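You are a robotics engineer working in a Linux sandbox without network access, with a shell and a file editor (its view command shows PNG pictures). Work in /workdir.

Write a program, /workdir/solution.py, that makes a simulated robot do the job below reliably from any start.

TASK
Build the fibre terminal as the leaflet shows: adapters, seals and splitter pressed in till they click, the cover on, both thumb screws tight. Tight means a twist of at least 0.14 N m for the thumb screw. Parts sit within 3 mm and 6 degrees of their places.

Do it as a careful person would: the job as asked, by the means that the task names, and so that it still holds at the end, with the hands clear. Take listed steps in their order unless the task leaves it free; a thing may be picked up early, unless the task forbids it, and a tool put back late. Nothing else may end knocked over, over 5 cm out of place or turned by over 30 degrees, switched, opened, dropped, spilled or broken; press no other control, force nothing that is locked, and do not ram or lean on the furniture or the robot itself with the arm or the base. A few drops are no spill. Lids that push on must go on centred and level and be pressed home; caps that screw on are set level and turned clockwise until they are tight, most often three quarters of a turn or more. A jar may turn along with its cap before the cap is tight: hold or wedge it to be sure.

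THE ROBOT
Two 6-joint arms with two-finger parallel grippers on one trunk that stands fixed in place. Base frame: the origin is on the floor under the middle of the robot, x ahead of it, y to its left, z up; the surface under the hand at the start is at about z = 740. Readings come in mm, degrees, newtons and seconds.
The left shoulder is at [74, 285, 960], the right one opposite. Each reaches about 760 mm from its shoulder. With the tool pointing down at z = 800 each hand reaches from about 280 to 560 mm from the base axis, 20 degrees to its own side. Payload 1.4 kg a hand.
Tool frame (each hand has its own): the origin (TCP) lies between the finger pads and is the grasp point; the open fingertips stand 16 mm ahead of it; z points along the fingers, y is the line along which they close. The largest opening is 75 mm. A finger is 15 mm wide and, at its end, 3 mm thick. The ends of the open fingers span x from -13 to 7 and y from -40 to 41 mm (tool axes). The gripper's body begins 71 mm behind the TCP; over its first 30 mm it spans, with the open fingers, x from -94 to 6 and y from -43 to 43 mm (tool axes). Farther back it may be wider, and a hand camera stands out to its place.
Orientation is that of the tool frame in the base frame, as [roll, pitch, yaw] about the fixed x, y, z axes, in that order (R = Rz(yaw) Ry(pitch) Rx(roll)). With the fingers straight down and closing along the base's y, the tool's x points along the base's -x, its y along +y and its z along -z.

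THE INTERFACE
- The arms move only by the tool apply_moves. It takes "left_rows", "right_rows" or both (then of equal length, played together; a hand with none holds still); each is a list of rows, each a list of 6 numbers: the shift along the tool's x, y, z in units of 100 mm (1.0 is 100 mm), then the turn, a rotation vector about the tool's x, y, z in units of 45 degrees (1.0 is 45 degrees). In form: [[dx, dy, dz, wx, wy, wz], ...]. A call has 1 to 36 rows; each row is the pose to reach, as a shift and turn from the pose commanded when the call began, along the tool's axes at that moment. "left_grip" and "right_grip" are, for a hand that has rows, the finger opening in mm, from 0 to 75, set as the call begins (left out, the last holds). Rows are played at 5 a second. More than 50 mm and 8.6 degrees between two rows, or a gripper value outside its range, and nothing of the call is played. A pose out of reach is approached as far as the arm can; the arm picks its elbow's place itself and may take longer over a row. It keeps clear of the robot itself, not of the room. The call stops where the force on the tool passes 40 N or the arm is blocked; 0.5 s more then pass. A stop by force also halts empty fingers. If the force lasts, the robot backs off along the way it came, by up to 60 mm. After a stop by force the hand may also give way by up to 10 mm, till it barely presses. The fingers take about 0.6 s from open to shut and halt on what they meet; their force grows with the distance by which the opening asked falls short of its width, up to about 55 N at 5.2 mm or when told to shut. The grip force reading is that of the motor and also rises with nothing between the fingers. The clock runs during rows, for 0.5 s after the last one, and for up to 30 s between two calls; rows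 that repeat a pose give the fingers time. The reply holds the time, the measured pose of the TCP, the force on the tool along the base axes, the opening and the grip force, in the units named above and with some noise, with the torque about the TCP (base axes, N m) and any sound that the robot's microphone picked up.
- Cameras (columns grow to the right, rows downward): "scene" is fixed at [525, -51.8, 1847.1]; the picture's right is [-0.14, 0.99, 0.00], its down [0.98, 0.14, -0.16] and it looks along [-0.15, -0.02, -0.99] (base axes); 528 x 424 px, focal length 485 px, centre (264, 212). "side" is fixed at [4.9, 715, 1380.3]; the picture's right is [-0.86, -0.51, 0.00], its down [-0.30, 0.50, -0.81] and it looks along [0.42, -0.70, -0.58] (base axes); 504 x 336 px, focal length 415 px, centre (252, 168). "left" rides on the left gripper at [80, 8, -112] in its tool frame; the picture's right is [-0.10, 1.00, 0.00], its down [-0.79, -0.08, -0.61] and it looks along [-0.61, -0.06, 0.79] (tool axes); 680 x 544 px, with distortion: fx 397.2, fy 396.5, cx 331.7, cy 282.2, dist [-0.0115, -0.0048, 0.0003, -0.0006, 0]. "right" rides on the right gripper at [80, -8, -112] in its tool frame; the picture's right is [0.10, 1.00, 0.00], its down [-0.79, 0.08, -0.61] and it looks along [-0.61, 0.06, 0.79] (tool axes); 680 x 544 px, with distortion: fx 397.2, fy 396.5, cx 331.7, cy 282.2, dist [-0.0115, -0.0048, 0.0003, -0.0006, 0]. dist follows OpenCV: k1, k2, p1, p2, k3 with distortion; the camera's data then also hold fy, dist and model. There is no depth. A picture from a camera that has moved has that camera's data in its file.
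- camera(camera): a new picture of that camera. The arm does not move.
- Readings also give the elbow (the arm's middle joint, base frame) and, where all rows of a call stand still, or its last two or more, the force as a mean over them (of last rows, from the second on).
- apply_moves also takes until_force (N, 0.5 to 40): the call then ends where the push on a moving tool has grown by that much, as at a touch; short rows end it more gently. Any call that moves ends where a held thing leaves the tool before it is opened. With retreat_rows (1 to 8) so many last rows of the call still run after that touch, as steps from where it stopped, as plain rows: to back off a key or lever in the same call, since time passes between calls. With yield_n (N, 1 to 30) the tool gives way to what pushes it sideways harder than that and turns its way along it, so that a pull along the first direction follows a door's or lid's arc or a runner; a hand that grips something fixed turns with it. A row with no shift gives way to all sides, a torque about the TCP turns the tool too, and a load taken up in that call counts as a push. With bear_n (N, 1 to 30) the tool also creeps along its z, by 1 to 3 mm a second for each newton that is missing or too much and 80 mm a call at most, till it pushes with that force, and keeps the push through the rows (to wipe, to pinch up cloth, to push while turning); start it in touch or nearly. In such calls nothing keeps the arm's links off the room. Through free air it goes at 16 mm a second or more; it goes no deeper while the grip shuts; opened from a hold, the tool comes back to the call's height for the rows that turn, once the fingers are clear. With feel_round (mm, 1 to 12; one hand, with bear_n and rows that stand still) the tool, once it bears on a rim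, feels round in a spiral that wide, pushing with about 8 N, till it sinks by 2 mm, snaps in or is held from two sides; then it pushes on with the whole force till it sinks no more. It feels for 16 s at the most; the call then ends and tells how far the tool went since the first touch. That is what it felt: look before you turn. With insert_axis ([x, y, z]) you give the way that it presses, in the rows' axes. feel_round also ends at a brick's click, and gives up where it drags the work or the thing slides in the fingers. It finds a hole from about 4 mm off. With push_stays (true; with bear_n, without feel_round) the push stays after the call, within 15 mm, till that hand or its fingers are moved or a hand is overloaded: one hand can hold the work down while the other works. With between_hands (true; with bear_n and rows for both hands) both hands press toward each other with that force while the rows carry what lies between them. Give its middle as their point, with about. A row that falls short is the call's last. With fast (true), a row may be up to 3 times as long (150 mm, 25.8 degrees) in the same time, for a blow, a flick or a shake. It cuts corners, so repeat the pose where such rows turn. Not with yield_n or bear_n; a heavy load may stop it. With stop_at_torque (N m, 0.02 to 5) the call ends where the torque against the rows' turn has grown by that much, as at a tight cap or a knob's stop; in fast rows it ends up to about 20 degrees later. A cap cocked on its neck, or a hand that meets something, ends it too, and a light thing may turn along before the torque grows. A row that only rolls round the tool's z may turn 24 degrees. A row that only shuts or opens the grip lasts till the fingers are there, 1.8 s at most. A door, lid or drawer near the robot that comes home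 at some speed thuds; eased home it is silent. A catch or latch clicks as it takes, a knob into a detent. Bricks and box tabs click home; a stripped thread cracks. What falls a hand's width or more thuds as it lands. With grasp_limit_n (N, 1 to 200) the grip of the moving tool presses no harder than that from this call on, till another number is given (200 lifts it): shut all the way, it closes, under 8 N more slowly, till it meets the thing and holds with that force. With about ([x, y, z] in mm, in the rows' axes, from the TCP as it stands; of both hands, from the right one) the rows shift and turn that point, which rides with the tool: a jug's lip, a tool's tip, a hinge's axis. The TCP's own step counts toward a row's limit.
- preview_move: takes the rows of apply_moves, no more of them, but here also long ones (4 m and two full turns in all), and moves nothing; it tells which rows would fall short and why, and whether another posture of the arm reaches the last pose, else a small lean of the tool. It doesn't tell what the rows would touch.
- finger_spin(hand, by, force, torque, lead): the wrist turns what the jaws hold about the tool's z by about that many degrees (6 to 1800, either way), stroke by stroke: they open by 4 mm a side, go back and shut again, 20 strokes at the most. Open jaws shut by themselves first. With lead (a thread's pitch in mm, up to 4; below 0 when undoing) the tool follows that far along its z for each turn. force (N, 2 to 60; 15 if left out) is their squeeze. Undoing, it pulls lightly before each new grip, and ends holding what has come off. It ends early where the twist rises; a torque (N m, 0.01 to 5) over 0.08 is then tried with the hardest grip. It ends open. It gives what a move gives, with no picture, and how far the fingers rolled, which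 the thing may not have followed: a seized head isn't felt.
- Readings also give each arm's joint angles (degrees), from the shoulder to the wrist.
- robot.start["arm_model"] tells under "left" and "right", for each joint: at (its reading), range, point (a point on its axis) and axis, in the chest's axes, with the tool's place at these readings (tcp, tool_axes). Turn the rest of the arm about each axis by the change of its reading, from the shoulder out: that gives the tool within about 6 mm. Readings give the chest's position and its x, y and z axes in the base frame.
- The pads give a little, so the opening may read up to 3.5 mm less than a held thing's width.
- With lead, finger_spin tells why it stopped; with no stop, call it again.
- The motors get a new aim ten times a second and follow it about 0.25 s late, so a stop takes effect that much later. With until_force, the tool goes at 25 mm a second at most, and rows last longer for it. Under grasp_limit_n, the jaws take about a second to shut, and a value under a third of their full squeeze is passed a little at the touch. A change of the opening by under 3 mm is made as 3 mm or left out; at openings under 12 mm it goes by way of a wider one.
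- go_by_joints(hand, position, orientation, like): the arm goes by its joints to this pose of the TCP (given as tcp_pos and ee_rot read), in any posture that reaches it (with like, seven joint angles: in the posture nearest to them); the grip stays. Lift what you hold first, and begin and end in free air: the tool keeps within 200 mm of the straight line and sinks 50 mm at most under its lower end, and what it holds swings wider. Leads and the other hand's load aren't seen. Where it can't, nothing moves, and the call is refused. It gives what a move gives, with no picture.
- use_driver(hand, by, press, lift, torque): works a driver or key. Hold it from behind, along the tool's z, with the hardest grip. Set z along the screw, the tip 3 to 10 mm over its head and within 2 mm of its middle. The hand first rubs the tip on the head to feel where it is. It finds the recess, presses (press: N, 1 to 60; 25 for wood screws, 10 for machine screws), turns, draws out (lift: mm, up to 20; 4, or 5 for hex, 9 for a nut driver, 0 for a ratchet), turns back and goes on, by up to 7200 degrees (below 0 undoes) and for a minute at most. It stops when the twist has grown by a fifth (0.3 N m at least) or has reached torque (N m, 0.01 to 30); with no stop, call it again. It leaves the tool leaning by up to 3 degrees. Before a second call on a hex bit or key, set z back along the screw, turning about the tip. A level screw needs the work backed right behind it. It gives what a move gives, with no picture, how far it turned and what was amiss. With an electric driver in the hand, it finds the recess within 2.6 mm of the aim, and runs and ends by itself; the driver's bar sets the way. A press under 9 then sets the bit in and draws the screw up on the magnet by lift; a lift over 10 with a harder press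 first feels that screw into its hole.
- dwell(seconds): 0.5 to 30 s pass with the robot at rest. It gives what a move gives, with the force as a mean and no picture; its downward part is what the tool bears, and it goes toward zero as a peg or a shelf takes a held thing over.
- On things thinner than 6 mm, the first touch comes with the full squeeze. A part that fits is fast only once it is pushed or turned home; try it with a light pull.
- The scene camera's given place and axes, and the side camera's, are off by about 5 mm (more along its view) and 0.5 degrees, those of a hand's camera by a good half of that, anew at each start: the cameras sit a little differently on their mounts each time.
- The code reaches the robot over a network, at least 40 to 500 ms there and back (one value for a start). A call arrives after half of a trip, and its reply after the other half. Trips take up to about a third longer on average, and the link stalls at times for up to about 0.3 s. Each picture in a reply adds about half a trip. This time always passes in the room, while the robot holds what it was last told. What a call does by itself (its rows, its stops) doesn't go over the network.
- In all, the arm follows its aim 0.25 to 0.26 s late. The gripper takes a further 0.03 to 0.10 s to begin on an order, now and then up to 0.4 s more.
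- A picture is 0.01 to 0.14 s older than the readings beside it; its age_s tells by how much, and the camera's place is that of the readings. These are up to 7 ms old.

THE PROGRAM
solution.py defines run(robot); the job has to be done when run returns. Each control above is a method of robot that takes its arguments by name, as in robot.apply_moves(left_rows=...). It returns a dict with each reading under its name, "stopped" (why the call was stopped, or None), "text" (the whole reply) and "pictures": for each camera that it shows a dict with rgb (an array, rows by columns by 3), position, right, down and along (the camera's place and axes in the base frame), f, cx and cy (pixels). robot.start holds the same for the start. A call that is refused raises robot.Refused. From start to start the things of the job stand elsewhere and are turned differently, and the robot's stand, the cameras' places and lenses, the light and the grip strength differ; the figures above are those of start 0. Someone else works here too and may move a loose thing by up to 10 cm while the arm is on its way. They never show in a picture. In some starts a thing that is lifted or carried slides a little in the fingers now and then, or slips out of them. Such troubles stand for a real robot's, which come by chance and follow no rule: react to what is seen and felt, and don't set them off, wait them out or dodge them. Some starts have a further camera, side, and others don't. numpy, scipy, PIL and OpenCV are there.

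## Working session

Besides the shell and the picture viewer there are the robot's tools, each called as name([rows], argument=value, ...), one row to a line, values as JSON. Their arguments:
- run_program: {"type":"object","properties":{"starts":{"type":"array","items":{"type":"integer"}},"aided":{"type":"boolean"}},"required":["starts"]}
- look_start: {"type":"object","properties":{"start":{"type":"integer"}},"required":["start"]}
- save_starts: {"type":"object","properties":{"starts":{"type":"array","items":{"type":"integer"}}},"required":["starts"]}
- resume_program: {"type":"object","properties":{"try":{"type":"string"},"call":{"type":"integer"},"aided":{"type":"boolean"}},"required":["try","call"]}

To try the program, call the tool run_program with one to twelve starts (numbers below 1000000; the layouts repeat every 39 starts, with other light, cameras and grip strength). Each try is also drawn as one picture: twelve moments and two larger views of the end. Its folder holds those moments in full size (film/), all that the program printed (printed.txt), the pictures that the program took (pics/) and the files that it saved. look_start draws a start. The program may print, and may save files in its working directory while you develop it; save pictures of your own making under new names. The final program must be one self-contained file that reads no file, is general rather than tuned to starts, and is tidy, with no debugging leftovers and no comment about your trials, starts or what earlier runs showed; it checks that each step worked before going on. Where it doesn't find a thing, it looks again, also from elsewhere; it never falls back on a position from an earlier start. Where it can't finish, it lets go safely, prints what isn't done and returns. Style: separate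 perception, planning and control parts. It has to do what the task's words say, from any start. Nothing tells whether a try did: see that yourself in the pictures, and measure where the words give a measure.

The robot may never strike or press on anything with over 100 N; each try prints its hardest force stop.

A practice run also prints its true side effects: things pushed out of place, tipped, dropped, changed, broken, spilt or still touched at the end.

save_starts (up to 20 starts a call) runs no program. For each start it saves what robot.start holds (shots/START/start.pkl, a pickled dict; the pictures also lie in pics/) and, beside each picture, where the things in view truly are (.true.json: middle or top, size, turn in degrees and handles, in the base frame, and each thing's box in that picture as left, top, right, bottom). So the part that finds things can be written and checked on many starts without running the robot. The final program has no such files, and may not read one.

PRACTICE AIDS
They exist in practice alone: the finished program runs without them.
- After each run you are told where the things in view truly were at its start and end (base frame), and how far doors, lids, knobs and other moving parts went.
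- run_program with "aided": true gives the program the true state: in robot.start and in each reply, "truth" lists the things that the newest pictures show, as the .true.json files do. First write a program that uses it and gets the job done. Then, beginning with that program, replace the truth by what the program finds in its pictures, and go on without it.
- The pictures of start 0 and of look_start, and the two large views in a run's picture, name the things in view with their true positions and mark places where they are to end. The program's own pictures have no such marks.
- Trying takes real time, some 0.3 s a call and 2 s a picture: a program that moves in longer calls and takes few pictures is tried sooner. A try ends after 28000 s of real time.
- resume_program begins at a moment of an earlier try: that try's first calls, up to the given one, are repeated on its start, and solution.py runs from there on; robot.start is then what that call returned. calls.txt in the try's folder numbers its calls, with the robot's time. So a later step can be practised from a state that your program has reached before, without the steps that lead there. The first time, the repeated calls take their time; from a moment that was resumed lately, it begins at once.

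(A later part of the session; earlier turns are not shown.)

```bash
cd /workdir && cat src/d_things.py src/e_kinematics.py src/f_calibration.py src/g_sight.py src/h_arm.py
```

```text
# =============================================================================
# The things of the job, each in its own frame with z up as it is fitted
# =============================================================================

CREAM, DARK, WHITE, BLACK = (225, 215, 190), (70, 65, 50), (228, 226, 224), (42, 42, 42)
GREEN, BLUE, ORANGE, YELLOW, BRASS = (45, 165, 90), (55, 95, 185), (220, 100, 25), (215, 200, 45), (150, 115, 45)
PANE, GREY = (125, 143, 158), (62, 62, 66)

WALL_TOP = 37.0
SLOTS, NOTCHES, POSTS = (-54, -18, 18, 54), (-60, 60), (-68, 68)


def notched_wall(shape, centres, half_width, bottom, outer, inner):
    """A long wall of the case between y = outer and y = inner, with openings in its top."""
    low, high = sorted((outer, inner))
    out = np.sign(outer) * Y
    shape.solid((-95, low, 0), (95, high, bottom))
    ends = [-95, *(centre + side * half_width for centre in centres for side in (-1, 1)), 95]
    for a, b in zip(ends[::2], ends[1::2]):
        shape.solid((a, low, 0), (b, high, WALL_TOP))
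        shape.crease((a, outer, WALL_TOP), (b, outer, WALL_TOP), Z, out)
        shape.crease((max(a, -92), inner, WALL_TOP), (min(b, 92), inner, WALL_TOP), Z, -out)
    for centre in centres:
        shape.crease((centre - half_width, outer, bottom), (centre + half_width, outer, bottom), Z, out)
        for side in (-1, 1):
            x = centre + side * half_width
            shape.crease((x, outer, bottom), (x, outer, WALL_TOP), -side * X, out)


def case_shape():
    shape = Shape(CREAM, 3.0, hollow=True)
    notched_wall(shape, SLOTS, 6.8, 27, -70, -60)
    notched_wall(shape, NOTCHES, 7.5, 20.4, 70, 67)
    for side in (-1, 1):
        shape.solid((min(side * 92, side * 95), -70, 0), (max(side * 92, side * 95), 70, WALL_TOP))
        shape.crease((side * 95, -70, WALL_TOP), (side * 95, 70, WALL_TOP), Z, side * X)
        shape.crease((side * 92, -60, WALL_TOP), (side * 92, 67, WALL_TOP), Z, -side * X)
        for end in (-1, 1):
            shape.crease((side * 95, end * 70, 0), (side * 95, end * 70, WALL_TOP), side * X, end * Y)
        shape.circle(side * 68, 0, 23.1, 9)
        shape.rod(side * 68, 0, 0, 23.1, 9)
    shape.rim(rectangle(-38.4, 21.6, 38.4, 50.4), 10.9)
    shape.rim(rectangle(-35.3, 24.7, 35.3, 47.3), 10.9, -1)
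    shape.spacing = 2.0
    shape.circle(-24, -14, 21.9, 3.4)
    shape.rod(-24, -14, 0, 21.9, 3.4)
    shape.circle(34, -14, 11.9, 14.45)
    shape.circle(34, -14, 11.9, 10.4, -1)
    shape.spacing = 1.25
    for x in POSTS:
        shape.circle(x, 0, WALL_TOP, 5.9)
        shape.spot(shift(x, 0, WALL_TOP), 2.65, DARK, CREAM)
        shape.rod(x, 0, 0, WALL_TOP, 5.9)
    for centre, side in itertools.product(SLOTS, (-1, 1)):
        mouth, end = centre + side * 7.3, centre + side * 11.35
        groove = [(mouth, -66.77), (end, -66.77), (end, -63.25), (mouth, -63.25)]
        shape.border(groove[::side], WALL_TOP, DARK, CREAM)
    return shape


def adapter_shape():
    shape = Shape(GREEN, 1.0, by_hue=True)
    shape.block((-6.5, -13.7, 0), (6.5, 13.7, 9.3))
    shape.block((-10.8, -1.45, 0), (-6.5, 1.45, 9))
    shape.block((6.5, -1.45, 0), (10.8, 1.45, 9))
    return shape


def seal_shape():
    shape = Shape(BLACK, 1.0, creases=False)
    for low, high in ((1.85, 6.65), (-6.65, -1.85)):
        shape.prism([(0, -9.8, low + 1.2, 9.8, high - 1.2), (1.15, -10.9, low, 10.9, high),
                     (16.45, -10.9, low, 10.9, high)])
    shape.solid((-7, -3, 1), (7, 3, 16.45))
    for side in (-1, 1):
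        shape.spot(shift(0, side * 6.65, 8.03) @ turn(0, -90 * side), 5, (70, 70, 70), BLACK)
    return shape


def screw_shape():
    shape = Shape(BRASS, 1.0, by_hue=True, creases=False)
    shape.lathe([(9.95, 4.4), (11.4, 5.85), (11.4, 14.55), (9.95, 16)])
    shape.lathe([(4.5, -0.6), (5.7, 0.6), (5.7, 4.9)])
    shape.lathe([(0.85, -14), (2.15, -12.7), (2.15, 0.5)])
    return shape


def splitter_shape():
    shape = Shape(BLUE, 2.0, by_hue=True)
    shape.block((-35, -11, 0), (35, 11, 15.5))
    shape.border(rectangle(-18.05, -7.05, 18.05, 7.05), 15.5, WHITE, BLUE)
    return shape


def capsule_shape():
    shape = Shape(ORANGE, 1.2, by_hue=True, creases=False)
    shape.lathe([(9, 0), (10, 1), (10, 17), (9, 18)])
    shape.spot(shift(z=18), 5.5, WHITE, ORANGE)
    return shape


def spool_shape():
    shape = Shape(GREY, 2.0, creases=False)
    shape.lathe([(22.5, 0), (22.5, 2)])
    shape.lathe([(22.5, 16), (22.5, 18)])
    shape.rod(0, 0, 0, 18, 22.5)
    shape.spot(shift(z=18), 18, YELLOW, GREY)
    return shape


def deck_shape():
    shape = Shape(WHITE, 3.0, hollow=True)
    shape.rim(rectangle(-82, -26, 82, 26), 12)
    shape.rim(rectangle(-79, -23, 79, 23), 12, -1)
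    for side in (-1, 1):
        shape.solid((side * 80.5 - 1.5, -26, 0), (side * 80.5 + 1.5, 26, 12))
        shape.solid((-82, side * 24.5 - 1.5, 0), (82, side * 24.5 + 1.5, 12))
        for end in (-1, 1):
            shape.crease((side * 82, end * 26, 0), (side * 82, end * 26, 12), side * X, end * Y)
    shape.spacing = 1.5
    for x in POSTS:
        shape.spot(shift(x, 0, 3.5), 6.8, (140, 140, 145), WHITE)
    return shape


def cover_shape():
    shape = Shape((240, 230, 205), 4.0, hollow=True)
    shape.rim(rectangle(-95, -70, 95, 70), 12.1)
    shape.border(rectangle(-85, -60, 85, 60), 12.1, PANE, shape.colour)
    shape.spacing = 2.0
    shape.rim(rectangle(-19, -4, 19, 4), 35)
    shape.solid((-19, -4, 12.1), (19, 4, 35))
    for x in POSTS:
        shape.spot(shift(x, 0, 12.1), 3, (105, 115, 125), PANE)
    return shape


def holder_shape():
    shape = Shape(GREY, 2.0)
    shape.block((-45, -16, 0), (45, 16, 3))
    for x in (-26, 26):
        shape.lathe([(8, 3), (8, 18.7)], x)
        shape.spot(shift(x, 0, 18.7), 2.9, (20, 20, 20), GREY)
    return shape


def finger_shape(opening):
    """The outline of both fingers in the tool frame, as the hand's camera sees them."""
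    shape = Shape((50, 50, 50), 1.5)
    for side in (-1, 1):
        def on_finger(x, out, z):
            return x, side * (opening / 2 + out), z

        outer = [on_finger(6.07, 3.06, 13.8), on_finger(6.53, 7.43, -12.66), on_finger(7.18, 19, -42)]
        inner = [on_finger(-5.64, 0.44, 16.14), on_finger(-18.84, 0.44, 1.46), on_finger(-45.44, 0.44, -42)]
        for a, b in zip(outer, outer[1:]):
            shape.crease(a, b, X, unit([-0.5, side, 0.6]))
        for a, b in zip(inner, inner[1:]):
            shape.crease(a, b, -side * Y, unit([-1, 0, 1]))
        shape.crease(on_finger(5.07, 0.44, 16.14), inner[0], -side * Y, Z)
        shape.spacing = 0.25
        shape.crease(on_finger(6.07, 0.2, 14.49), on_finger(6.07, 1.2, 14.49), X, Z)
        shape.spacing = 1.5
    return shape
# =============================================================================
# Kinematics. Joint vectors hold the six moving joints, shoulder first.
# =============================================================================

SIDES = {"left": -1, "right": 1}
JOINT_LOW = np.array([-148.0, -88, 18, -88, 2, -118])
JOINT_HIGH = np.array([173.0, 118, 150, 88, 178, 118])
JOINT_STIFFNESS = np.array([80.0, 80, 80, 10, 10, 10])  # N m a radian
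UPPER_ARM, FOREARM, WRIST, TOOL = 264.0, (245.0, 60.0), 74.0, (44.0, 166.3)


def shoulder(hand):
    return np.array([60.0, -300.0 * SIDES[hand], 960.0])


def joint_frames(hand, joints):
    """The frame after each joint, and last the tool's."""
    side = SIDES[hand]
    links = (shift(*shoulder(hand)) @ turn(2, side * joints[0]),
             shift(20) @ turn(1, joints[1]),
             shift(z=UPPER_ARM) @ turn(1, joints[2] - 90),
             shift(FOREARM[0], 0, FOREARM[1]) @ turn(1, joints[3] - 90),
             shift(z=-WRIST) @ turn(0, side * (90 - joints[4])),
             turn(2, -side * joints[5]),
             shift(-TOOL[0], 0, -TOOL[1]) @ turn(1, 180))
    return list(itertools.accumulate(links, np.matmul))


def forward(hand, joints):
    return joint_frames(hand, joints)[-1]


def jacobian(hand, joints, point=(0, 0, 0)):
    """Shift of a point of the tool and turn of the tool, in base axes, per degree of each joint."""
    *frames, tool = joint_frames(hand, joints)
    side = SIDES[hand]
    axes = np.array([sign * at[:3, axis] for at, axis, sign
                     in zip(frames, (2, 1, 1, 1, 0, 2), (side, 1, 1, 1, -side, -side))])
    levers = carry(tool, point) - np.array([at[:3, 3] for at in frames])
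    return np.r_[np.radians(np.cross(axes, levers)).T, axes.T]


def backward(hand, poses):
    """Joint angles for one tool pose or a stack of them; beyond reach the elbow reads as overstretched."""
    side, axes = SIDES[hand], poses[..., :3, :3] * [-1, 1, -1]
    wrist = poses[..., :3, 3] + axes @ [TOOL[0], 0, TOOL[1]] - shoulder(hand)
    swing = np.arctan2(wrist[..., 1], wrist[..., 0])
    cos, sin = np.cos(swing)[..., None], np.sin(swing)[..., None]
    ahead, across = cos * axes[..., 0, :] + sin * axes[..., 1, :], cos * axes[..., 1, :] - sin * axes[..., 0, :]
    pitch = np.arctan2(ahead[..., 2], axes[..., 2, 2])
    lean, roll = -np.arcsin(np.clip(across[..., 2], -1, 1)), np.arctan2(across[..., 0], across[..., 1])
    out = np.hypot(wrist[..., 0], wrist[..., 1]) + WRIST * np.sin(pitch) - 20
    up, forearm = wrist[..., 2] + WRIST * np.cos(pitch), np.hypot(*FOREARM)
    stretch = (out ** 2 + up ** 2 - UPPER_ARM ** 2 - forearm ** 2) / (2 * UPPER_ARM * forearm)
    bend = np.arccos(np.clip(stretch, -1, 1))
    lift = np.arctan2(out, up) - np.arctan2(forearm * np.sin(bend), UPPER_ARM + forearm * np.cos(bend))
    elbow = bend + np.arctan2(FOREARM[1], FOREARM[0]) - np.maximum(stretch - 1, 0)
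    return np.degrees(np.stack([side * swing, lift, elbow, pitch + np.pi - lift - elbow,
                                np.pi / 2 - side * lean, -side * roll], -1))


def joint_room(joints):
    """Degrees left to the nearest joint limit."""
    return np.minimum(joints - JOINT_LOW, JOINT_HIGH - joints).min(-1)


def pointing_down(position, yaw=0.0, tilt=0.0):
    """Tool pose with the fingers down and the camera on the -x side, tilted away from it, then turned."""
    return planar(*position, yaw) @ turn(1, 180 - tilt)
# =============================================================================
# Perception: where the hands truly are
# =============================================================================

TABLE = 740.0
BACKLASH = np.array([0.15, 0.02, 0.04, 0.06, 0.03, 0.0])


def pose_error(pose, reference):
    """Shift and turn, in base axes, that lead from `reference` to `pose`."""
    swing = Rotation.from_matrix(pose[:3, :3] @ reference[:3, :3].T).as_rotvec(degrees=True)
    return np.r_[pose[:3, 3] - reference[:3, 3], swing]


class Calibration:
    """Kalman filter over the errors of both arms and the places of landmarks that lie on the table.

    An arm's errors are: joint offsets, a twist at the shoulder, a twist at the tool,
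    the sag of three joints, and a rest that holds only near the posture of the last look.
    """

    OFFSETS, SHOULDER, FLANGE, SAG, LOCAL = slice(0, 6), slice(6, 12), slice(12, 18), slice(18, 21), slice(21, 27)
    LOCAL_SPREAD = np.array([0.05, 0.05, 0.05, 0.08, 0.08, 0.08])
    LOCAL_RANGE = 25.0
    SCATTER = (0.15, 0.15, 0.15, 0.04, 0.04, 0.04)

    def __init__(self):
        sigmas = np.r_[0.6, 1.0, 1.2, 3, 3, 3, 12, 12, 6, 0.2, 0.2, 0.2, 0.9, 0.5, 0.6, 0.1, 0.1, 0.1,
                       0.2, 0.35, 0.35, self.LOCAL_SPREAD]
        errors = np.zeros(len(sigmas))
        errors[self.SAG] = 0.3, 0.6, 1.0
        self.state, self.cov = np.tile(errors, 2), spread(np.tile(sigmas, 2))
        self.slots = {hand: k * len(errors) + np.arange(len(errors)) for k, hand in enumerate(SIDES)}
        self.last_look = {}
        for hand, side in SIDES.items():
            home = pointing_down((430, -100 * side, TABLE + 60))
            self.last_look[hand] = joints = backward(hand, home)
            self._update(self.slots[hand], lambda x: pose_error(self._tool(hand, joints, x), home)[:3],
                         spread([5, 5, 5]))

    def _tool(self, hand, joints, errors):
        bent = joints + errors[self.OFFSETS]
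        bent += errors[self.LOCAL] * np.exp(-np.linalg.norm(joints - self.last_look[hand]) / self.LOCAL_RANGE)
        bent[1:4] -= errors[self.SAG] * jacobian(hand, joints, (-44, 0, -120))[2, 1:4] / 5
        pivot = shoulder(hand)
        base = shift(*pivot) @ from_twist(errors[self.SHOULDER]) @ shift(*-pivot)
        return base @ forward(hand, bent) @ from_twist(errors[self.FLANGE])

    def _slopes(self, function, values):
        level = function(values)
        return level, np.column_stack([function(values + step) - level for step in 0.01 * np.eye(len(values))]) / 0.01

    def _update(self, slots, misfit, noise, gate=np.inf):
        """Iterated update toward misfit(state[slots]) = 0; refused where it is more than `gate` sigmas off."""
        state = self.state
        for _ in range(3):
            miss, slopes = self._slopes(misfit, state[slots])
            surprise = slopes @ (state - self.state)[slots] - miss
            cross = self.cov[:, slots] @ slopes.T
            weight = np.linalg.inv(slopes @ cross[slots] + noise)
            previous, state = state, self.state + cross @ weight @ surprise
            if np.abs(state - previous).max() < 0.5:
                break
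        if surprise @ weight @ surprise > gate ** 2:
            return False
        self.state, self.cov = state, self.cov - cross @ weight @ cross.T
        return True

    def tool(self, hand, joints):
        """True pose of the tool at these joint readings."""
        return self._tool(hand, joints, self.state[self.slots[hand]])

    def joints(self, hand, pose):
        """Joint readings at which the tool truly has this pose."""
        aim = pose
        for _ in range(4):
            joints = backward(hand, aim)
            aim = pose @ inverse(self.tool(hand, joints)) @ forward(hand, joints)
        return backward(hand, aim)

    def place_landmark(self, name, pose, doubt):
        """Enter a landmark, or start it afresh, with the deviations of its x, y and yaw."""
        if name not in self.slots:
            self.slots[name] = len(self.state) + np.arange(3)
            self.state, self.cov = np.pad(self.state, (0, 3)), np.pad(self.cov, (0, 3))
        slots = self.slots[name]
        self.state[slots] = *pose[:2, 3], heading(pose[:3, 0])
        self.cov[slots], self.cov[:, slots] = 0, 0
        self.loosen(name, doubt)

    def loosen(self, name, doubt):
        """Allow for the landmark having moved by about this much in x, y and yaw."""
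        self.cov[self.slots[name], self.slots[name]] += np.square(doubt)

    def landmark(self, name):
        x, y, yaw = self.state[self.slots[name]]
        return planar(x, y, TABLE, yaw)

    def _arrive(self, hand, joints):
        """Carry the local part of an arm's errors over to a new posture."""
        kept = np.exp(-np.linalg.norm(joints - self.last_look[hand]) / self.LOCAL_RANGE)
        local = self.slots[hand][self.LOCAL]
        self.state[local] *= kept
        self.cov[local] *= kept
        self.cov[:, local] *= kept
        self.cov[local, local] += (1 - kept ** 2) * self.LOCAL_SPREAD ** 2
        self.last_look[hand] = joints

    def _sight(self, hand, joints, name):
        """The slots that a look depends on, and the landmark's pose in the tool frame as a function of them."""
        self._arrive(hand, joints)
        slots = np.r_[self.slots[hand], self.slots[name]]
        return slots, lambda x: inverse(self._tool(hand, joints, x[:-3])) @ planar(x[-3], x[-2], TABLE, x[-1])

    def expect(self, hand, joints, name):
        """The landmark's pose in the tool frame, and the covariance of its own twist."""
        slots, sight = self._sight(hand, joints, name)
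        pose = sight(self.state[slots])
        _, slopes = self._slopes(lambda x: to_twist(inverse(pose) @ sight(x)), self.state[slots])
        return pose, slopes @ self.cov[np.ix_(slots, slots)] @ slopes.T + spread(self.SCATTER, inverse(pose))

    def observe(self, hand, joints, name, pose, cov, gate=np.inf):
        """Take in that the landmark was seen at `pose` in the tool frame. Tells whether that was credible."""
        slots, sight = self._sight(hand, joints, name)
        return self._update(slots, lambda x: to_twist(inverse(pose) @ sight(x)),
                            cov + spread(self.SCATTER, inverse(pose)), gate)
# =============================================================================
# Perception: the cameras on the hands
# =============================================================================

MOUNTS = {"left": from_twist([79.9, 7.9, -112, -28.456, -31.376, 91.767]),
          "right": from_twist([79.9, -7.6, -111.6, -30.569, -27.724, 81.097])}
# Sections of a finger: z, its two ends in x, and its thickness.
FINGER = ((16, -5.7, 5.5, 2.8), (1.5, -19, 6.3, 4.9), (-12.7, -27.6, 6.5, 7.5), (-58, -55, 7.5, 26), (-71, -60, 7.5, 26))


def find_mount(hand, picture, opening):
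    """The camera's true pose in the tool frame, from how it sees the open fingers."""
    view, fingers, given = View(picture), finger_shape(opening), inverse(MOUNTS[hand])
    view.hidden[400:] = 1
    cov = spread([3.5, 3.5, 3.5, 0.4, 0.4, 0.4], MOUNTS[hand])
    starts = [start for depth in (-8, -4, 0, 4, 8) for start in slide(view, fingers, shift(z=depth) @ given, 30, keep=2)]
    starts.sort(key=lambda start: -start[0])
    fits = [refine(view, fingers, frame(given[:3, :3], pose[:3, 3]), given, cov, (8, 6, 4, 3, 2, 1.5, 1.5))
            for _, pose in starts[:3]]
    best = max(fits, key=lambda fit: fit.quality)
    return inverse(best.pose), best.quality


def hide_hand(view, mount, opening):
    camera = inverse(mount)
    for side, pair in itertools.product((-1, 1), zip(FINGER, FINGER[1:])):
        view.hide(carry(camera, [(x, side * (opening / 2 + out), z) for z, *ends, thickness in pair
                                 for x in ends for out in (0, thickness)]))
    view.hide(carry(camera, list(itertools.product((-94, 7), (-60, 60), (-61, -100)))))
    view.hidden[470:] = 1
# =============================================================================
# Control: one arm
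# =============================================================================

TRAIL = np.array([0.16, 0.38, 0.25, 0.16, 0.2, 0.18]) + BACKLASH  # degrees by which a moving joint stops short


class Trouble(Exception):
    """A step did not go as planned."""


class Arm:
    """Moves one arm between true poses, and keeps track of what it was last told."""

    def __init__(self, robot, hand, calibration):
        self.robot, self.hand, self.calibration = robot, hand, calibration
        self.read, self.slack, self.droop = None, np.zeros(6), np.zeros(6)
        self.note(robot.start)
        self.command = self.read

    def note(self, reply):
        axes = Rotation.from_euler("xyz", reply[f"{self.hand}_ee_rot"], degrees=True).as_matrix()
        read = backward(self.hand, frame(axes, reply[f"{self.hand}_tcp_pos"]))
        if self.read is not None:
            self.slack = np.clip(self.slack + read - self.read, -BACKLASH, BACKLASH)
        self.read, self.reply = read, reply
        self.width, self.force = reply[f"{self.hand}_grip_width"], np.array(reply[f"{self.hand}_force"])

    @property
    def joints(self):
        return self.read - self.slack

    @property
    def pose(self):
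        return self.calibration.tool(self.hand, self.joints)

    def joints_for(self, pose):
        return self.calibration.joints(self.hand, pose)

    def play(self, path, grip=None, **options):
        """Command these joint vectors one after the other. Tells whether nothing stopped them."""
        for first in range(0, len(path), 36):
            part, start = path[first:first + 36], inverse(forward(self.hand, self.command))
            rows = [to_twist(start @ forward(self.hand, joints)) / [100, 100, 100, 45, 45, 45] for joints in part]
            order = {f"{self.hand}_rows": np.array(rows).tolist(), **options}
            if grip is not None:
                order[f"{self.hand}_grip"] = float(np.clip(grip, 0, 75))
            self.note(self.robot.apply_moves(**order))
            if self.reply["stopped"] or any("out of reach" in key for key in self.reply):
                self.command = self.read
                return False
            self.command = part[-1]
        return True

    def steps(self, waypoints, stride=40.0, swing=8.0):
        """Joint vectors through these waypoints that keep to the size of a row."""
        path = [self.command]
        for goal in waypoints:
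            start = path[-1]
            for count in itertools.count(1):
                leg = np.linspace(start, goal, count + 1)
                poses = [forward(self.hand, joints) for joints in leg]
                if all(np.all(np.less(gap(a, b), (stride, swing))) for a, b in zip(poses, poses[1:])):
                    break
            path.extend(leg[1:])
        return path[1:]

    def jump(self, joints):
        """Go by the joints to a posture. This also makes the robot's command known exactly."""
        pose = forward(self.hand, joints)
        self.note(self.robot.go_by_joints(
            hand=self.hand, position=pose[:3, 3].tolist(), like=np.insert(joints, 2, 0).tolist(),
            orientation=Rotation.from_matrix(pose[:3, :3]).as_euler("xyz", degrees=True).tolist()))
        self.command = joints

    def follow(self, goals, grip=None, free=True, **options):
        """Lead the joints through these angles, allowing for their friction; a joint that is to stay is left alone."""
        commands, command, expected = [], self.command, self.joints
        for goal in goals:
            moves = np.abs(goal - expected) > 0.04
            command = np.where(moves, goal + self.droop + TRAIL * np.sign(goal - expected), command)
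            expected = np.where(moves, goal, expected)
            commands.append(command)
        moved = command != self.command
        done = self.play(self.steps(commands) + [command], grip, **options)
        if done and free:
            self.droop += 0.4 * moved * np.clip(expected - self.joints, -0.5, 0.5)
        return done

    def line(self, pose, stride=30.0, grip=None, free=True):
        """Go straight to a true pose."""
        start = self.pose
        distance, angle = gap(start, pose)
        count = int(max(distance / stride, angle / 7)) + 1
        return self.follow([self.joints_for(blend(start, pose, (k + 1) / count)) for k in range(count)], grip, free)

    def aim(self, point, target, tolerance):
        """Set the wrist so that a dip of the shoulder alone brings a point of the tool onto the target's origin.

        The tolerance holds along the target's x and y. Returns the miss that is left.
        """
        for attempt in itertools.count():
            slopes = target[:3, :3].T @ jacobian(self.hand, self.joints, point)[:3]
            offset = carry(inverse(target) @ self.pose, point)
            landing = np.eye(3)[:2] - np.outer(slopes[:2, 1] / slopes[2, 1], Z)
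            miss, levers = landing @ offset, landing @ slopes[:, 3:5]
            if np.all(np.abs(miss) < tolerance) or attempt == 12:
                return miss
            change = np.linalg.solve(levers, -miss)
            for joint in np.argsort(np.abs(change)):
                scaled = levers[:, 1 - joint] / tolerance
                alone = -scaled @ (miss / tolerance) / (scaled @ scaled)
                if np.all(np.abs(miss + alone * levers[:, 1 - joint]) < 0.7 * np.array(tolerance)):
                    change[joint], change[1 - joint] = 0, alone
                    break
            self.follow([self.joints + np.r_[0, 0, 0, change, 0]])
            self.tries = attempt + 1

    def dip(self, point, depth):
        """Lower a point of the tool by the shoulder alone: unlike a move of several joints, that keeps to its arc."""
        change = np.eye(6)[1] * -depth / jacobian(self.hand, self.joints, point)[2, 1]
        return self.follow([self.joints + share * change for share in (0.33, 0.67, 1)], free=False)

    def press(self, pose, point, force):
        """Aim at a true pose, and beyond it by as much as makes a point of the tool push down with this force."""
        joints = self.joints_for(pose)
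        torque = -force * np.degrees(jacobian(self.hand, joints, point)[2]) / 1000
        path = self.steps([joints + self.droop + np.degrees(torque / JOINT_STIFFNESS)], stride=6)
        return self.play(path + path[-1:])

    def grip(self, opening, **options):
        return self.play([self.command] * 5, opening, **options)
```

```bash
cd /workdir && cat dev/rig.py dev/load.py dev/viz.py tools_common.py solution.py
```

```text
"""experiment harness (aided)"""
import sys,pickle,time,os
sys.path.insert(0,'/workdir/dev')
from load import load; load(globals(),['a_','b_','c_','d_','e_','f_','g_','h_'])
np.set_printoptions(linewidth=200,suppress=True,precision=2)
CASE=case_shape()
SH={'flanged adapter':adapter_shape(),'cable seal':seal_shape(),'thumb screw':screw_shape(),'splitter cassette':splitter_shape(),'desiccant capsule':capsule_shape(),'slack spool':spool_shape(),'splice deck':deck_shape(),'terminal cover':cover_shape(),'screw holder':holder_shape(),'terminal case':CASE}
def truth_poses(t):
    x,y,z=t['centre'];n=t['name']
    if n=='cable seal': return [planar(x,y,746.65,t['yaw'])@turn(2,b)@turn(0,90)@shift(z=-8.2) for b in (0,180)]
    if n=='thumb screw': return [planar(x,y,750.7,t['yaw']+b)@turn(0,90)@shift(z=-1) for b in (0,180)]
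    return [planar(x,y,740,t['yaw'])]
class Rig:
    def __init__(s,robot):
        s.r=robot;s.f=open('log.txt','a');s.n=0;s.rec=[]
        s.cal=Calibration();s.arm={h:Arm(robot,h,s.cal) for h in SIDES}
        s.mount={h:find_mount(h,robot.start['pictures'][h],75)[0] for h in SIDES}
        s.hide=[];s.shape=CASE
    def log(s,*a): print(*a,file=s.f,flush=True)
    def save(s,name):
        r,f=s.r,s.f;s.r=s.f=None
        for a in s.arm.values(): a.robot=None;a.reply={k:v for k,v in a.reply.items() if k!='pictures'}
        pickle.dump(s,open(name+'.rig','wb'));s.r,s.f=r,f
        for a in s.arm.values(): a.robot=r
        s.log('SAVED',name,'t',max(a.reply['time_s'] for a in s.arm.values()))
    @staticmethod
    def restore(path,robot):
        import glob
        s=pickle.load(open(glob.glob('/workdir/runs/'+path+'.rig')[0],'rb'));s.r=robot;s.f=open('log.txt','a')
        for a in s.arm.values(): a.robot=robot;a.note(robot.start)
        return s
    def park(s):
        for h,sd in SIDES.items(): s.arm[h].jump(backward(h,pointing_down((330,-400*sd,930))))
    def scene(s):
        o=s.r.camera(camera='scene');s.truth=o.get('truth');return o
    def things(s,name): return [t for t in s.truth if t['name']==name]
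    def view(s,h,tag=None):
        a=s.arm[h];o=s.r.camera(camera=h);v=View(o['pictures'][h]);hide_hand(v,s.mount[h],a.width);v.pose=a.pose@s.mount[h];v.truth=o.get('truth');v.hand=h
        s.n+=1;v.tag='%03d_%s'%(s.n,tag or 'v')
        pickle.dump(dict(pic=o['pictures'][h],hand=h,width=a.width,pose=a.pose,mount=s.mount[h],read=a.read,joints=a.joints,truth=v.truth,case=s.cal.landmark('case') if 'case' in s.cal.slots else None),open(v.tag+'.pkl','wb'))
        return v
    def see_case(s,v,mask=None,quiet=False):
        h=v.hand;a=s.arm[h];M=s.mount[h]
        exp,cov=s.cal.expect(h,a.joints,'case');g=inverse(M)@exp;wide=cov*4+spread([1,1,1,.3,.3,.3])
        doubt=np.sqrt(np.trace(cov[:3,:3]))
        if doubt>2.5:
            f=search(v,s.shape,[g@turn(2,d) for d in ((-8,-4,0,4,8) if doubt>8 else (0,))],wide,int(min(70,doubt*5)),mask)
        else: f=refine(v,s.shape,g,g,wide,(6,4,2.5,1.5,1.5),mask)
        if f.quality>0.55:
            f=refine(v,s.shape,f.pose,f.pose,spread([20,20,20,5,5,5]),(1.5,1.5),mask)
            before=a.pose;ok=s.cal.observe(h,a.joints,'case',M@f.pose,f.cov);v.pose=a.pose@M
            if not quiet: s.log(v.tag,'case q %.2f n %d doubt %.1f'%(f.quality,f.count,doubt),'innov',pose_error(s.cal.landmark('case')@inverse(M@f.pose),before),'case',s.cal.state[s.cal.slots['case']])
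        else: s.log(v.tag,'case LOST q %.2f'%f.quality)
        return f
    def aim(s,h,point,dist,yaw,tilt):
        T=pointing_down((0,0,0),yaw,tilt);cam=T@s.mount[h]
        return shift(*(np.array(point)-carry(cam,(0,-0.15*dist,dist))))@T
    def go(s,h,pose,grip=None):
        a=s.arm[h];q=a.joints_for(pose)
        if joint_room(q)<0: raise Trouble('unreachable %s'%q)
        return a.follow([q],grip)
    def calibrate(s,h,n=7):
        C=s.cal.landmark('case');c=C[:3,3]+[0,0,30];a=s.arm[h];rad=heading(c-shoulder(h));cands=[]
        for dy in range(-100,101,20):
            for tilt in (-25,-10,0,15,30):
                for dist in (260,330,400):
                    T=s.aim(h,c,dist,rad+dy,tilt);q=backward(h,T)
                    if joint_room(q)>10 and T[2,3]>830 and T[0,3]<620 and T[1,3]*SIDES[h]<120 and T[0,3]>250: cands.append((q,T,abs(dy)+abs(tilt)+abs(dist-330)/10))
        ch=[min(cands,key=lambda c:c[2])]
        while len(ch)<n: ch.append(max(cands,key=lambda c:min(np.linalg.norm(c[0]-o[0]) for o in ch)))
        todo=ch[1:];ch=ch[:1]
        while todo: k=int(np.argmin([np.linalg.norm(c[0]-ch[-1][0]) for c in todo]));ch.append(todo.pop(k))
        for q,T,_ in ch: s.go(h,T);s.see_case(s.view(h,'cal'))
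    def begin(s,hands=('right',)):
        s.park();s.scene();t=s.things('terminal case')[0]
        s.cal.place_landmark('case',truth_poses(t)[0],(3,3,0.5))
        for h in hands:
            s.calibrate(h)
            if h=='left': s.go(h,pointing_down((330,400,930)))
    def see_part(s,v,name,guesses,doubt=(6,6,1,.4,.4,6)):
        P=guesses[0];level=inverse(P)@frame(None,P[:3,3]);cov=spread(doubt,level)
        fs=[search(v,SH[name],[inverse(v.pose)@g],spread(doubt,inverse(g)@frame(None,g[:3,3])),int(doubt[0]*4+4)) for g in guesses]
        f=max(fs,key=lambda f:f.quality);W=v.pose@f.pose
        s.log(v.tag,name,'q',[round(x.quality,2) for x in fs],'moved',pose_error(W,guesses[[x is f for x in fs].index(True)]));return W
    def see_held(s,v,name,grasp,doubt=(1.5,.4,1.5,.5,4,.5)):
        M=s.mount[v.hand];g=inverse(M)@grasp
        f=search(v,SH[name],[g],spread(doubt,inverse(grasp)),8);G=M@f.pose
        s.log(v.tag,'held',name,'q %.2f n %d'%(f.quality,f.count),'moved(tool)',pose_error(G,grasp),'sd',np.sqrt(np.diag(f.cov)));return G
    def state(s,h,tag=''):
        a=s.arm[h];o=a.reply
        s.log(tag,'t',o['time_s'],'F',a.force,'T',o[h+'_ft_torque'],'w',a.width,o[h+'_grasp_force'],'cmd-q',a.command-a.read,o['stopped'] or '',{k:v for k,v in o.items() if not k.startswith(('left_','right_','chest','time','text','stopped','pictures','truth'))} or '')
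    def best_yaw(s,h,pose,opts=(0,180)):
        return max((pose@turn(2,o) for o in opts),key=lambda T:joint_room(backward(h,T))-0.1*abs(backward(h,T)[5]))
    def settle(s,h,pose,tol=0.7,n=3):
        a=s.arm[h]
        for _ in range(n):
            e=pose_error(pose,a.pose)
            if np.linalg.norm(e[:3])<tol: break
            a.follow([a.joints_for(pose)])
        return pose_error(a.pose,pose)
    def pick(s,name,P,grasp,opening,h='right',opts=(0,180),**kw):
        """grasp: tool in the part frame"""
        a=s.arm[h];Ps=P if isinstance(P,list) else [P];P=Ps[0]
        T=s.best_yaw(h,P@grasp,opts)
        s.go(h,raised(a.pose,max(0,850-a.pose[2,3])));s.go(h,raised(T,80),opening);a.line(raised(T,40))
        P=s.see_part(s.view(h,'part'),name,Ps);T=s.best_yaw(h,P@grasp,opts)
        a.line(raised(T,20));s.log(' settle',s.settle(h,raised(T,20),1.0));P=s.see_part(s.view(h,'part'),name,[P],(2,2,1,.4,.4,2));T=s.best_yaw(h,P@grasp,opts)
        a.line(T,10);s.log(' settle',s.settle(h,T,1.0));a.grip(0,**kw);s.state(h,'closed');G=inverse(a.pose)@P;s.log(' G',to_twist(G))
        G[1,3]=0 if abs(G[1,3])<4 and abs(inverse(grasp)[1,3])<0.1 else G[1,3]
        a.line(raised(T,60));s.state(h,'lifted')
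        return s.see_held(s.view(h,'held'),name,G,(1.5,.4,.5,.5,2,.5))
    def lean(s,h,q,point,F):
        return np.degrees(np.degrees(jacobian(h,q,point)[:3]).T@np.array(F,float)/1000/JOINT_STIFFNESS)
    def bear(s,h,poses,point,F,hold=1):
        a=s.arm[h];Q=[a.joints_for(T) for T in poses];p=a.steps([q+s.lean(h,q,point,F) for q in Q]);ok=a.play(p+p[-1:]*hold)
        if 'heard' in a.reply: s.log('  HEARD',a.reply['heard'])
        return ok
    def look_over(s,h,G,box,tag='hover',doubt=(.5,.5,.3)):
        v=s.view(h,tag);m=v.hidden.copy();v.hide(carry(inverse(s.mount[h])@G,list(itertools.product(*box))),3,m)
        s.cal.loosen('case',doubt);s.see_case(v,m);return v
    def room(s,h,T,up=50): return min(joint_room(backward(h,T)),joint_room(backward(h,raised(T,up))))
    def choose(s,h,P,grasps,goals):
        best=max(((min(s.room(h,P@gr,80),s.room(h,Q@gr),15)-0.03*angle_between((Q@gr)[:3,2],-Z),i,j) for i,gr in enumerate(grasps) for j,Q in enumerate(goals)))
        s.log('choose',best);return grasps[best[1]],best[2]
    def put(s,h,G,Q,opening):
        a=s.arm[h];T=Q@inverse(G);s.go(h,raised(a.pose,max(0,830-a.pose[2,3])));s.go(h,raised(T,50));a.line(raised(T,10),15);a.line(raised(T,-1.5),5,free=False)
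        s.log('put',pose_error(a.pose@G,Q));a.grip(opening);a.line(raised(a.pose,50),10)
    def insert(s,h,G,seat,mouth,box,lead=0,half=0,tol=(.3,.3),forces=(0,4,8,12,16,20,25),opening=40,sink=5):
        a=s.arm[h];M=lambda:s.cal.landmark('case')@seat@shift(z=mouth);sd=np.sign(G[0,0]) if lead else 1;pt=carry(G,(sd*half,0,0));x0=half-2 if lead else 0
        def tool(x,y,z,th): return M()@shift(sd*x,y,z)@turn(1,sd*th)@shift(-sd*half)@inverse(G)
        def tip(): return carry(inverse(M())@a.pose,pt)*[sd,1,1]
        s.go(h,tool(x0,0,45,lead));a.line(tool(x0,0,12,lead),12);s.look_over(h,G,box,doubt=(3,3,2))
        for k in range(6):
            a.line(tool(x0,0,3,lead),8);s.look_over(h,G,box);a.tries=0
            miss=a.aim(pt,M()@shift(sd*x0),tol);R=[tip()];a.dip(pt,R[0][2]+sink);R.append(tip());s.log('TAP',k,a.tries,miss,*R,a.force)
            if R[-1][2]<-2: break
            if k==0: s.view(h,'stuck')
            a.line(raised(a.pose,8),8)
        else: s.log('not sunk');a.line(tool(x0,0,-3,lead),3,free=False)
        y=R[-1][1]
        if lead:
            a.follow([a.joints_for(tool(x0+5*u,y,-5,lead)) for u in (.33,.67,1)],free=False);s.log('slid',tip())
            a.follow([a.joints_for(tool(x0+5,y,-5,lead*(1-u))) for u in np.linspace(0,1,6)[1:]],free=False);s.log('upright',tip())
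        x,y,z=tip()
        a.line(tool(x,y,-mouth,0),4,free=False)
        for F in forces:
            a.press(tool(x,y,-mouth,0),G[:3,3],F);s.log('press',F,tip()+[0,0,mouth],a.force,a.reply.get('heard'))
            if 'heard' in a.reply and F>3: break
        a.press(tool(x,y,-mouth,0),G[:3,3],0);s.log('rest',tip()+[0,0,mouth]);a.grip(opening);a.line(raised(a.pose,50),10);v=s.view(h,'after');s.cal.loosen('case',(3,3,2));s.see_case(v);return v
import glob,sys
sys.path.insert(0,'/workdir')
def load(ns,names):
    for n in names:
        for f in sorted(glob.glob('/workdir/src/%s*.py'%n)): exec(compile(open(f).read(),f,'exec'),ns)
from tools_common import *
def overlay(ns,view,items,scale=2,box=None,g=1.0,mask=None):
    im=gamma(view.rgb[:,:,::-1].clip(0,255),g)
    im=cv2.resize(im,None,fx=scale,fy=scale,interpolation=cv2.INTER_CUBIC)
    for shape,pose in items:
        e=ns['visible_edges'](view,shape,pose,mask)
        if not len(e.points): continue
        _,px,n=e.in_picture(view,pose)
        off,st=ns['match_edges'](view,px,n,e.contrast,1.5)
        for p,o,s in zip(px,off,st):
            c=(0,160,0) if abs(o)<0.6 and s>0.3 else ((255,0,0) if abs(o)<1.5 and s>0.3 else (0,0,255))
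            q=(p+0.5)*scale-0.5
            cv2.circle(im,(int(round(q[0]*8)),int(round(q[1]*8))),9,c,-1,cv2.LINE_AA,3)
    if box is not None: im=im[int(box[1]*scale):int(box[3]*scale),int(box[0]*scale):int(box[2]*scale)]
    return np.ascontiguousarray(im)
def ortho(ns,view,pose,z,x0,x1,y0,y1,s=6,grid=10):
    xs=np.arange(x0,x1,1/s);ys=np.arange(y1,y0,-1/s)
    P=np.stack([*np.meshgrid(xs,ys),np.full((len(ys),len(xs)),z)],-1)
    px=view.project(ns['carry'](pose,P)).astype(np.float32)
    im=cv2.remap(view.rgb,px,None,cv2.INTER_CUBIC).clip(0,255).astype(np.uint8)[:,:,::-1].copy()
    for x in range(int(np.ceil(x0/grid))*grid,int(x1),grid):
        for y in range(int(np.ceil(y0/grid))*grid,int(y1),grid):
            cv2.drawMarker(im,(int(round((x-x0)*s)),int(round((y1-y)*s))),(0,0,255),cv2.MARKER_CROSS,5,1)
        cv2.putText(im,str(x),(int((x-x0)*s)-10,12),0,0.35,(255,0,0))
    for y in range(int(np.ceil(y0/grid))*grid,int(y1),grid): cv2.putText(im,str(y),(2,int((y1-y)*s)+4),0,0.35,(255,0,0))
    return im
import json,pickle,glob,os
import numpy as np, cv2
def truth(s):
    things=[]
    for f in sorted(glob.glob('shots/%d/pics/*.true.json'%s)):
        for t in json.load(open(f))['things']:
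            if not any(u['name']==t['name'] and u['centre']==t['centre'] for u in things): things.append(t)
    return things
def start(s): return pickle.load(open('shots/%d/start.pkl'%s,'rb'))
def montage(ims,cols,scale=1.0):
    ims=[cv2.resize(i,None,fx=scale,fy=scale,interpolation=cv2.INTER_AREA if scale<1 else cv2.INTER_CUBIC) for i in ims]
    h=max(i.shape[0] for i in ims); w=max(i.shape[1] for i in ims)
    rows=(len(ims)+cols-1)//cols
    out=np.zeros((rows*h,cols*w,3),np.uint8)
    for k,i in enumerate(ims):
        out[(k//cols)*h:(k//cols)*h+i.shape[0],(k%cols)*w:(k%cols)*w+i.shape[1]]=i
    return out
def shot(run,tag): return pickle.load(open((glob.glob('/workdir/runs/%s/%s.pkl'%(run,tag))+glob.glob('/workdir/runs/%s*/%s.pkl'%(run,tag)))[0],'rb'))
def bgr(d): return np.ascontiguousarray(d['pic']['rgb'][:,:,::-1])
def gamma(im,g): return (255*(im/255.)**g).astype(np.uint8)
def crop(im,c,r,s):
    M=np.array([[s,0,r*s-c[0]*s],[0,s,r*s-c[1]*s]],float)
    return cv2.warpAffine(im,M,(int(2*r*s),int(2*r*s)),flags=cv2.INTER_CUBIC)
def centre_of(d,name,k=0):
    b=[t for t in d['truth'] if t['name']==name][k]
    P=d['pic'];v=np.array(b['centre'])-P['position']
    return np.array([P['cx']+P['f']*v@P['right']/(v@P['along']),P['cy']+P['f']*v@P['down']/(v@P['along'])])
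import sys,traceback; sys.path.insert(0,'/workdir/dev')
from rig import *
def run(robot):
    st=int(os.getcwd().split('start')[-1].split('_')[0]);h='right' if st==1 else 'left'
    g=Rig.restore('021_start12/s2',robot);a=g.arm[h];C=lambda:g.cal.landmark('case')
    def fresh(N,k=0):
        t=g.things(N)[k];g.go(h,raised(a.pose,max(0,850-a.pose[2,3])));g.go(h,g.aim(h,t['centre'],260,heading(np.array(t['centre'])-shoulder(h)),10),45);v=g.view(h,'fresh')
        return min([u for u in v.truth if u['name']==N],key=lambda u:np.linalg.norm(np.array(u['centre'])-t['centre'])),v
    def simple(N,grip_z,yaws,seats,opening,mouth,box,P=None,limit=200,**kw):
        P=truth_poses(fresh(N)[0])[0] if P is None else P
        gr,j=g.choose(h,P,[shift(z=grip_z)@pointing_down((0,0,0),o,tl)@shift(z=-16) for o in yaws for tl in (0,10,20,30)],[C()@q for q in seats])
        G=g.pick(N,P,gr,opening+8,h,opts=(0,),grasp_limit_n=limit)
        v=g.insert(h,G,seats[j],mouth,box,opening=opening,**kw)
        W=g.see_part(v,N,[C()@seats[j]],(1,1,2,2,2,2));g.log('SEAT',N,to_twist(inverse(C())@W));return W
    def seal(k,x):
        N='cable seal';t,v=fresh(N,k);P=g.see_part(v,N,truth_poses(t))
        up=np.sign(P[2,1]);grs=[]
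        for al,o in ((47,0),(42,180)):
            d=-(np.cos(np.radians(al))*up*Y+np.sin(np.radians(al))*Z);yy=X*up*(1 if o==0 else -1)
            grs.append(frame(np.column_stack([np.cross(yy,d),yy,d]),np.array([0,0,8.2])+d*(1.5-16)))
        goals=[planar(x_,-460,740,y) for y in range(0,360,15) for x_ in (400,460)]
        gr,j=g.choose(h,P,grs,goals);g.log('pick tool',to_twist(P@gr),backward(h,P@gr),'place',backward(h,goals[j]@gr))
        G=g.pick(N,P,gr,36,opts=(0,),grasp_limit_n=20);g.put(h,G,goals[j],32);g.view(h,'stood')
        simple(N,4,(0,180),[shift(x,68.5,20.4)@turn(2,o) for o in (0,180)],22,16.6,((-11,11),(-7,7),(0,16.5)),P=goals[j])
    def screw(k,x):
        N='thumb screw';t,v=fresh(N,k);P=g.see_part(v,N,truth_poses(t));n=P[2,:3].copy();n[2]=0;n=unit(n);grs=[]
        for al,o in ((47,1),(47,-1),(42,1),(42,-1)):
            d=-(np.cos(np.radians(al))*n+np.sin(np.radians(al))*Z);yy=np.cross(n,Z)*o
            if ((P[:3,:3]@np.cross(yy,d))[2]<0)==(al==47): grs.append(frame(np.column_stack([np.cross(yy,d),yy,d]),np.array([0,0,10.2])+d*(4-16)))
        seats=[shift(x,0,40)@turn(2,y) for y in range(0,360,15)]
        gr,j=g.choose(h,P,grs,[C()@q for q in seats]);g.log('pick',backward(h,P@gr),'place',backward(h,C()@seats[j]@gr),'camera down' if (P@gr)[2,0]<0 else 'camera up')
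        G=g.pick(N,P,gr,38,h,opts=(0,));pt=carry(G,(0,0,-14));M=C()@seats[j];T=M@shift(z=14)@inverse(G);tip=lambda:carry(inverse(M)@a.pose,pt)
        g.go(h,raised(a.pose,30));g.go(h,raised(T,50));a.line(raised(T,12),12);g.view(h,'hover');a.line(raised(T,4),8);g.log(a.aim(pt,M,(.3,.3)),tip());g.view(h,'aimed')
        a.dip(pt,tip()[2]+5);g.log('dip',tip(),a.force);a.line(raised(T,-14),4,free=False);g.log('down',tip(),a.force,a.reply.get('heard'));g.view(h,'down')
        a.grip(34);a.line(a.pose@shift(z=-40),10);g.view(h,'left');g.save('screw%d'%k)
    if st==1: steps=[lambda:seal(0,60),lambda:simple('slack spool',3,range(0,360,20),[shift(-24,-14,4)@turn(2,o) for o in range(0,360,30)],52,18,((-22,22),(-22,22),(0,18)),limit=15,forces=(0,3,6))]
    else: steps=[lambda:simple('splice deck',2,(0,180),[shift(0,0,23.1)@turn(2,o) for o in (0,180)],60,14,((-82,82),(-26,26),(0,12)),limit=25,forces=(0,3,6)),
       lambda:simple('terminal cover',18,(0,180),[shift(0,0,28)@turn(2,o) for o in (0,180)],26,9,((-95,95),(-70,70),(0,12)),forces=(0,3,6,10)),lambda:screw(0,68)]
    for i,f in enumerate(steps):
        try: f()
        except Exception: g.log(traceback.format_exc()[-300:])
        g.save('s%d'%i)
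```

```bash
cd /workdir && ls runs/022_start12 | head -80; cat runs/022_start12/log.txt | cut -c1-260 | tail -40; tail -40 runs/022_start12/calls.txt | cut -c1-200
```

```text
011_fresh.pkl
012_part.pkl
013_part.pkl
014_held.pkl
015_hover.pkl
016_hover.pkl
017_after.pkl
018_fresh.pkl
019_part.pkl
020_part.pkl
021_held.pkl
022_hover.pkl
023_hover.pkl
024_after.pkl
025_fresh.pkl
026_part.pkl
027_part.pkl
028_held.pkl
029_hover.pkl
030_aimed.pkl
031_down.pkl
032_left.pkl
calls.txt
film
film.png
log.txt
pics
printed.txt
s0.rig
s1.rig
s2.rig
screw0.rig
solution.py
017_after splice deck q [0.88] moved [-0.35  0.4   0.32  0.07 -0.06 -0.19]
SEAT splice deck [-0.37 -0.39 23.42  0.05  0.07 -0.19]
SAVED s0 t 84.5
choose (np.float64(15.0), 0, 0)
019_part terminal cover q [0.77] moved [-2.55  2.35  1.33  0.12  0.08  0.29]
 settle [-0.08 -0.11 -0.9   0.11  0.32 -0.01]
020_part terminal cover q [0.72] moved [-0.21 -0.49  0.15  0.1  -0.05  0.02]
 settle [ 0.28  0.24 -0.65  0.03 -0.04  0.17]
closed t 98.6 F [0.4 1.3 1.2] T [0.02, 0.07, -0.03] w 13.6 54.6 cmd-q [ 0.3   0.68 -0.18 -0.27  0.49  0.19]  {"left joints allow a turn about the tool's z of": [120.0, -120.0]}
 G [   0.14   -0.06   33.22    0.26 -179.98    0.04]
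lifted t 100.1 F [ 1.6 -0.1 -1.6] T [-0.01, 0.0, -0.01] w 13.6 54.4 cmd-q [ 0.08 -0.77 -0.72  0.68  0.29 -0.19]  {"left joints allow a turn about the tool's z of": [120.0, -120.0]}
021_held held terminal cover q 0.74 n 201 moved(tool) [ 0.72  0.22  0.34 -0.32 -0.05  0.04] sd [0.18 0.05 0.08 0.12 0.09 0.05]
022_hover case LOST q 0.00
023_hover case LOST q 0.00
TAP 0 8 [ 0.09 -0.05] [-0.4  -0.75 -1.99] [-0.21 -0.43 -3.28] [ 0.6 -0.4 -1. ]
press 0 [-0.69 -0.55  3.39] [ 2.1 -1.4  0.9] None
press 3 [-0.8  -0.7   2.89] [ 1.6 -1.   2.8] None
press 6 [-0.4  -0.61  2.05] [-2.4  2.3  4.8] None
press 10 [-0.16 -0.73  1.49] [-5.   3.5  8.8] None
rest [-0.38  0.28  3.03]
024_after case LOST q 0.30
024_after terminal cover q [0.86] moved [ 0.28 -0.29  2.57  0.04  0.01  0.11]
SEAT terminal cover [ 0.26  0.31 30.57 -0.01  0.04  0.11]
SAVED s1 t 130.0
025_fresh thumb screw q [0.88, 0.3] moved [ 0.54 -4.54 -0.22  0.09 -0.13  1.97]
choose (np.float64(13.56), 1, 14)
pick [ 73.19  46.13 117.98  33.22 129.06 -63.65] place [ 54.75  49.63  81.56  37.76 137.02  75.05] camera up
026_part thumb screw q [0.78] moved [-2.08  1.12 -0.41 -0.16  0.21 -1.17]
 settle [  2.71  29.13  61.16 -16.63  -0.07  24.08]
027_part thumb screw q [0.77] moved [ 0.2  -0.57 -0.38 -0.15  0.2  -0.22]
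 settle [  2.45  29.4   81.48 -16.44  -0.19  24.21]
closed t 149.1 F [ 0.6 -0.1  0.4] T [-0.02, 0.01, 0.03] w 0.0 42.1 cmd-q [ 0.07 -0.06  0.09 -0.09 -0.    0.32]  {"left joints allow a turn about the tool's z of": [0.0, -180.0]}
 G [ -54.79    2.26   75.37  -73.71 -115.97   67.86]
lifted t 150.0 F [-0.5  0.5  0.4] T [0.02, -0.03, 0.05] w 0.0 42.3 cmd-q [0. 0. 0. 0. 0. 0.]  {'left hand out of reach, approached as far as the arm can': "row 1 (row 1: the arm would meet the robot's body; short by 11.0 mm and 6.0 degrees)", "left joints allo
028_held held thumb screw q 0.00 n 0 moved(tool) [-0. -0.  0. -0.  0. -0.] sd [1.69 0.93 3.19 1.79 0.62 0.95]
[71.63  9.66] [55.71 10.33 40.34]
dip [55.71 10.33 40.34] [0.3 2.1 0.6]
down [55.61 10.33 40.4 ] [-1.1  2.8  0.4] None
SAVED screw0 t 174.6
SAVED s2 t 174.6
104 135.2 s apply_moves
105 138.3 s apply_moves
106 139.3 s apply_moves
107 139.5 s camera
108 140.6 s apply_moves
109 141.5 s apply_moves
110 142.4 s apply_moves
111 143.3 s apply_moves
112 143.5 s camera
113 144.5 s apply_moves
114 145.4 s apply_moves
115 146.3 s apply_moves
116 147.2 s apply_moves
117 149.1 s apply_moves
118 150.0 s apply_moves
119 150.2 s camera
120 151.4 s apply_moves
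121 155.4 s apply_moves
122 156.3 s apply_moves
123 156.5 s camera
124 157.5 s apply_moves
125 158.4 s apply_moves
126 159.3 s apply_moves
127 160.2 s apply_moves
128 161.1 s apply_moves
129 162.0 s apply_moves
130 162.9 s apply_moves
131 163.8 s apply_moves
132 164.7 s apply_moves
133 165.6 s apply_moves
134 166.5 s apply_moves
135 167.4 s apply_moves
136 168.3 s apply_moves
137 168.5 s camera
138 169.5 s apply_moves
139 170.5 s apply_moves
140 170.6 s camera
141 172.6 s apply_moves
142 174.6 s apply_moves
143 174.7 s camera
```

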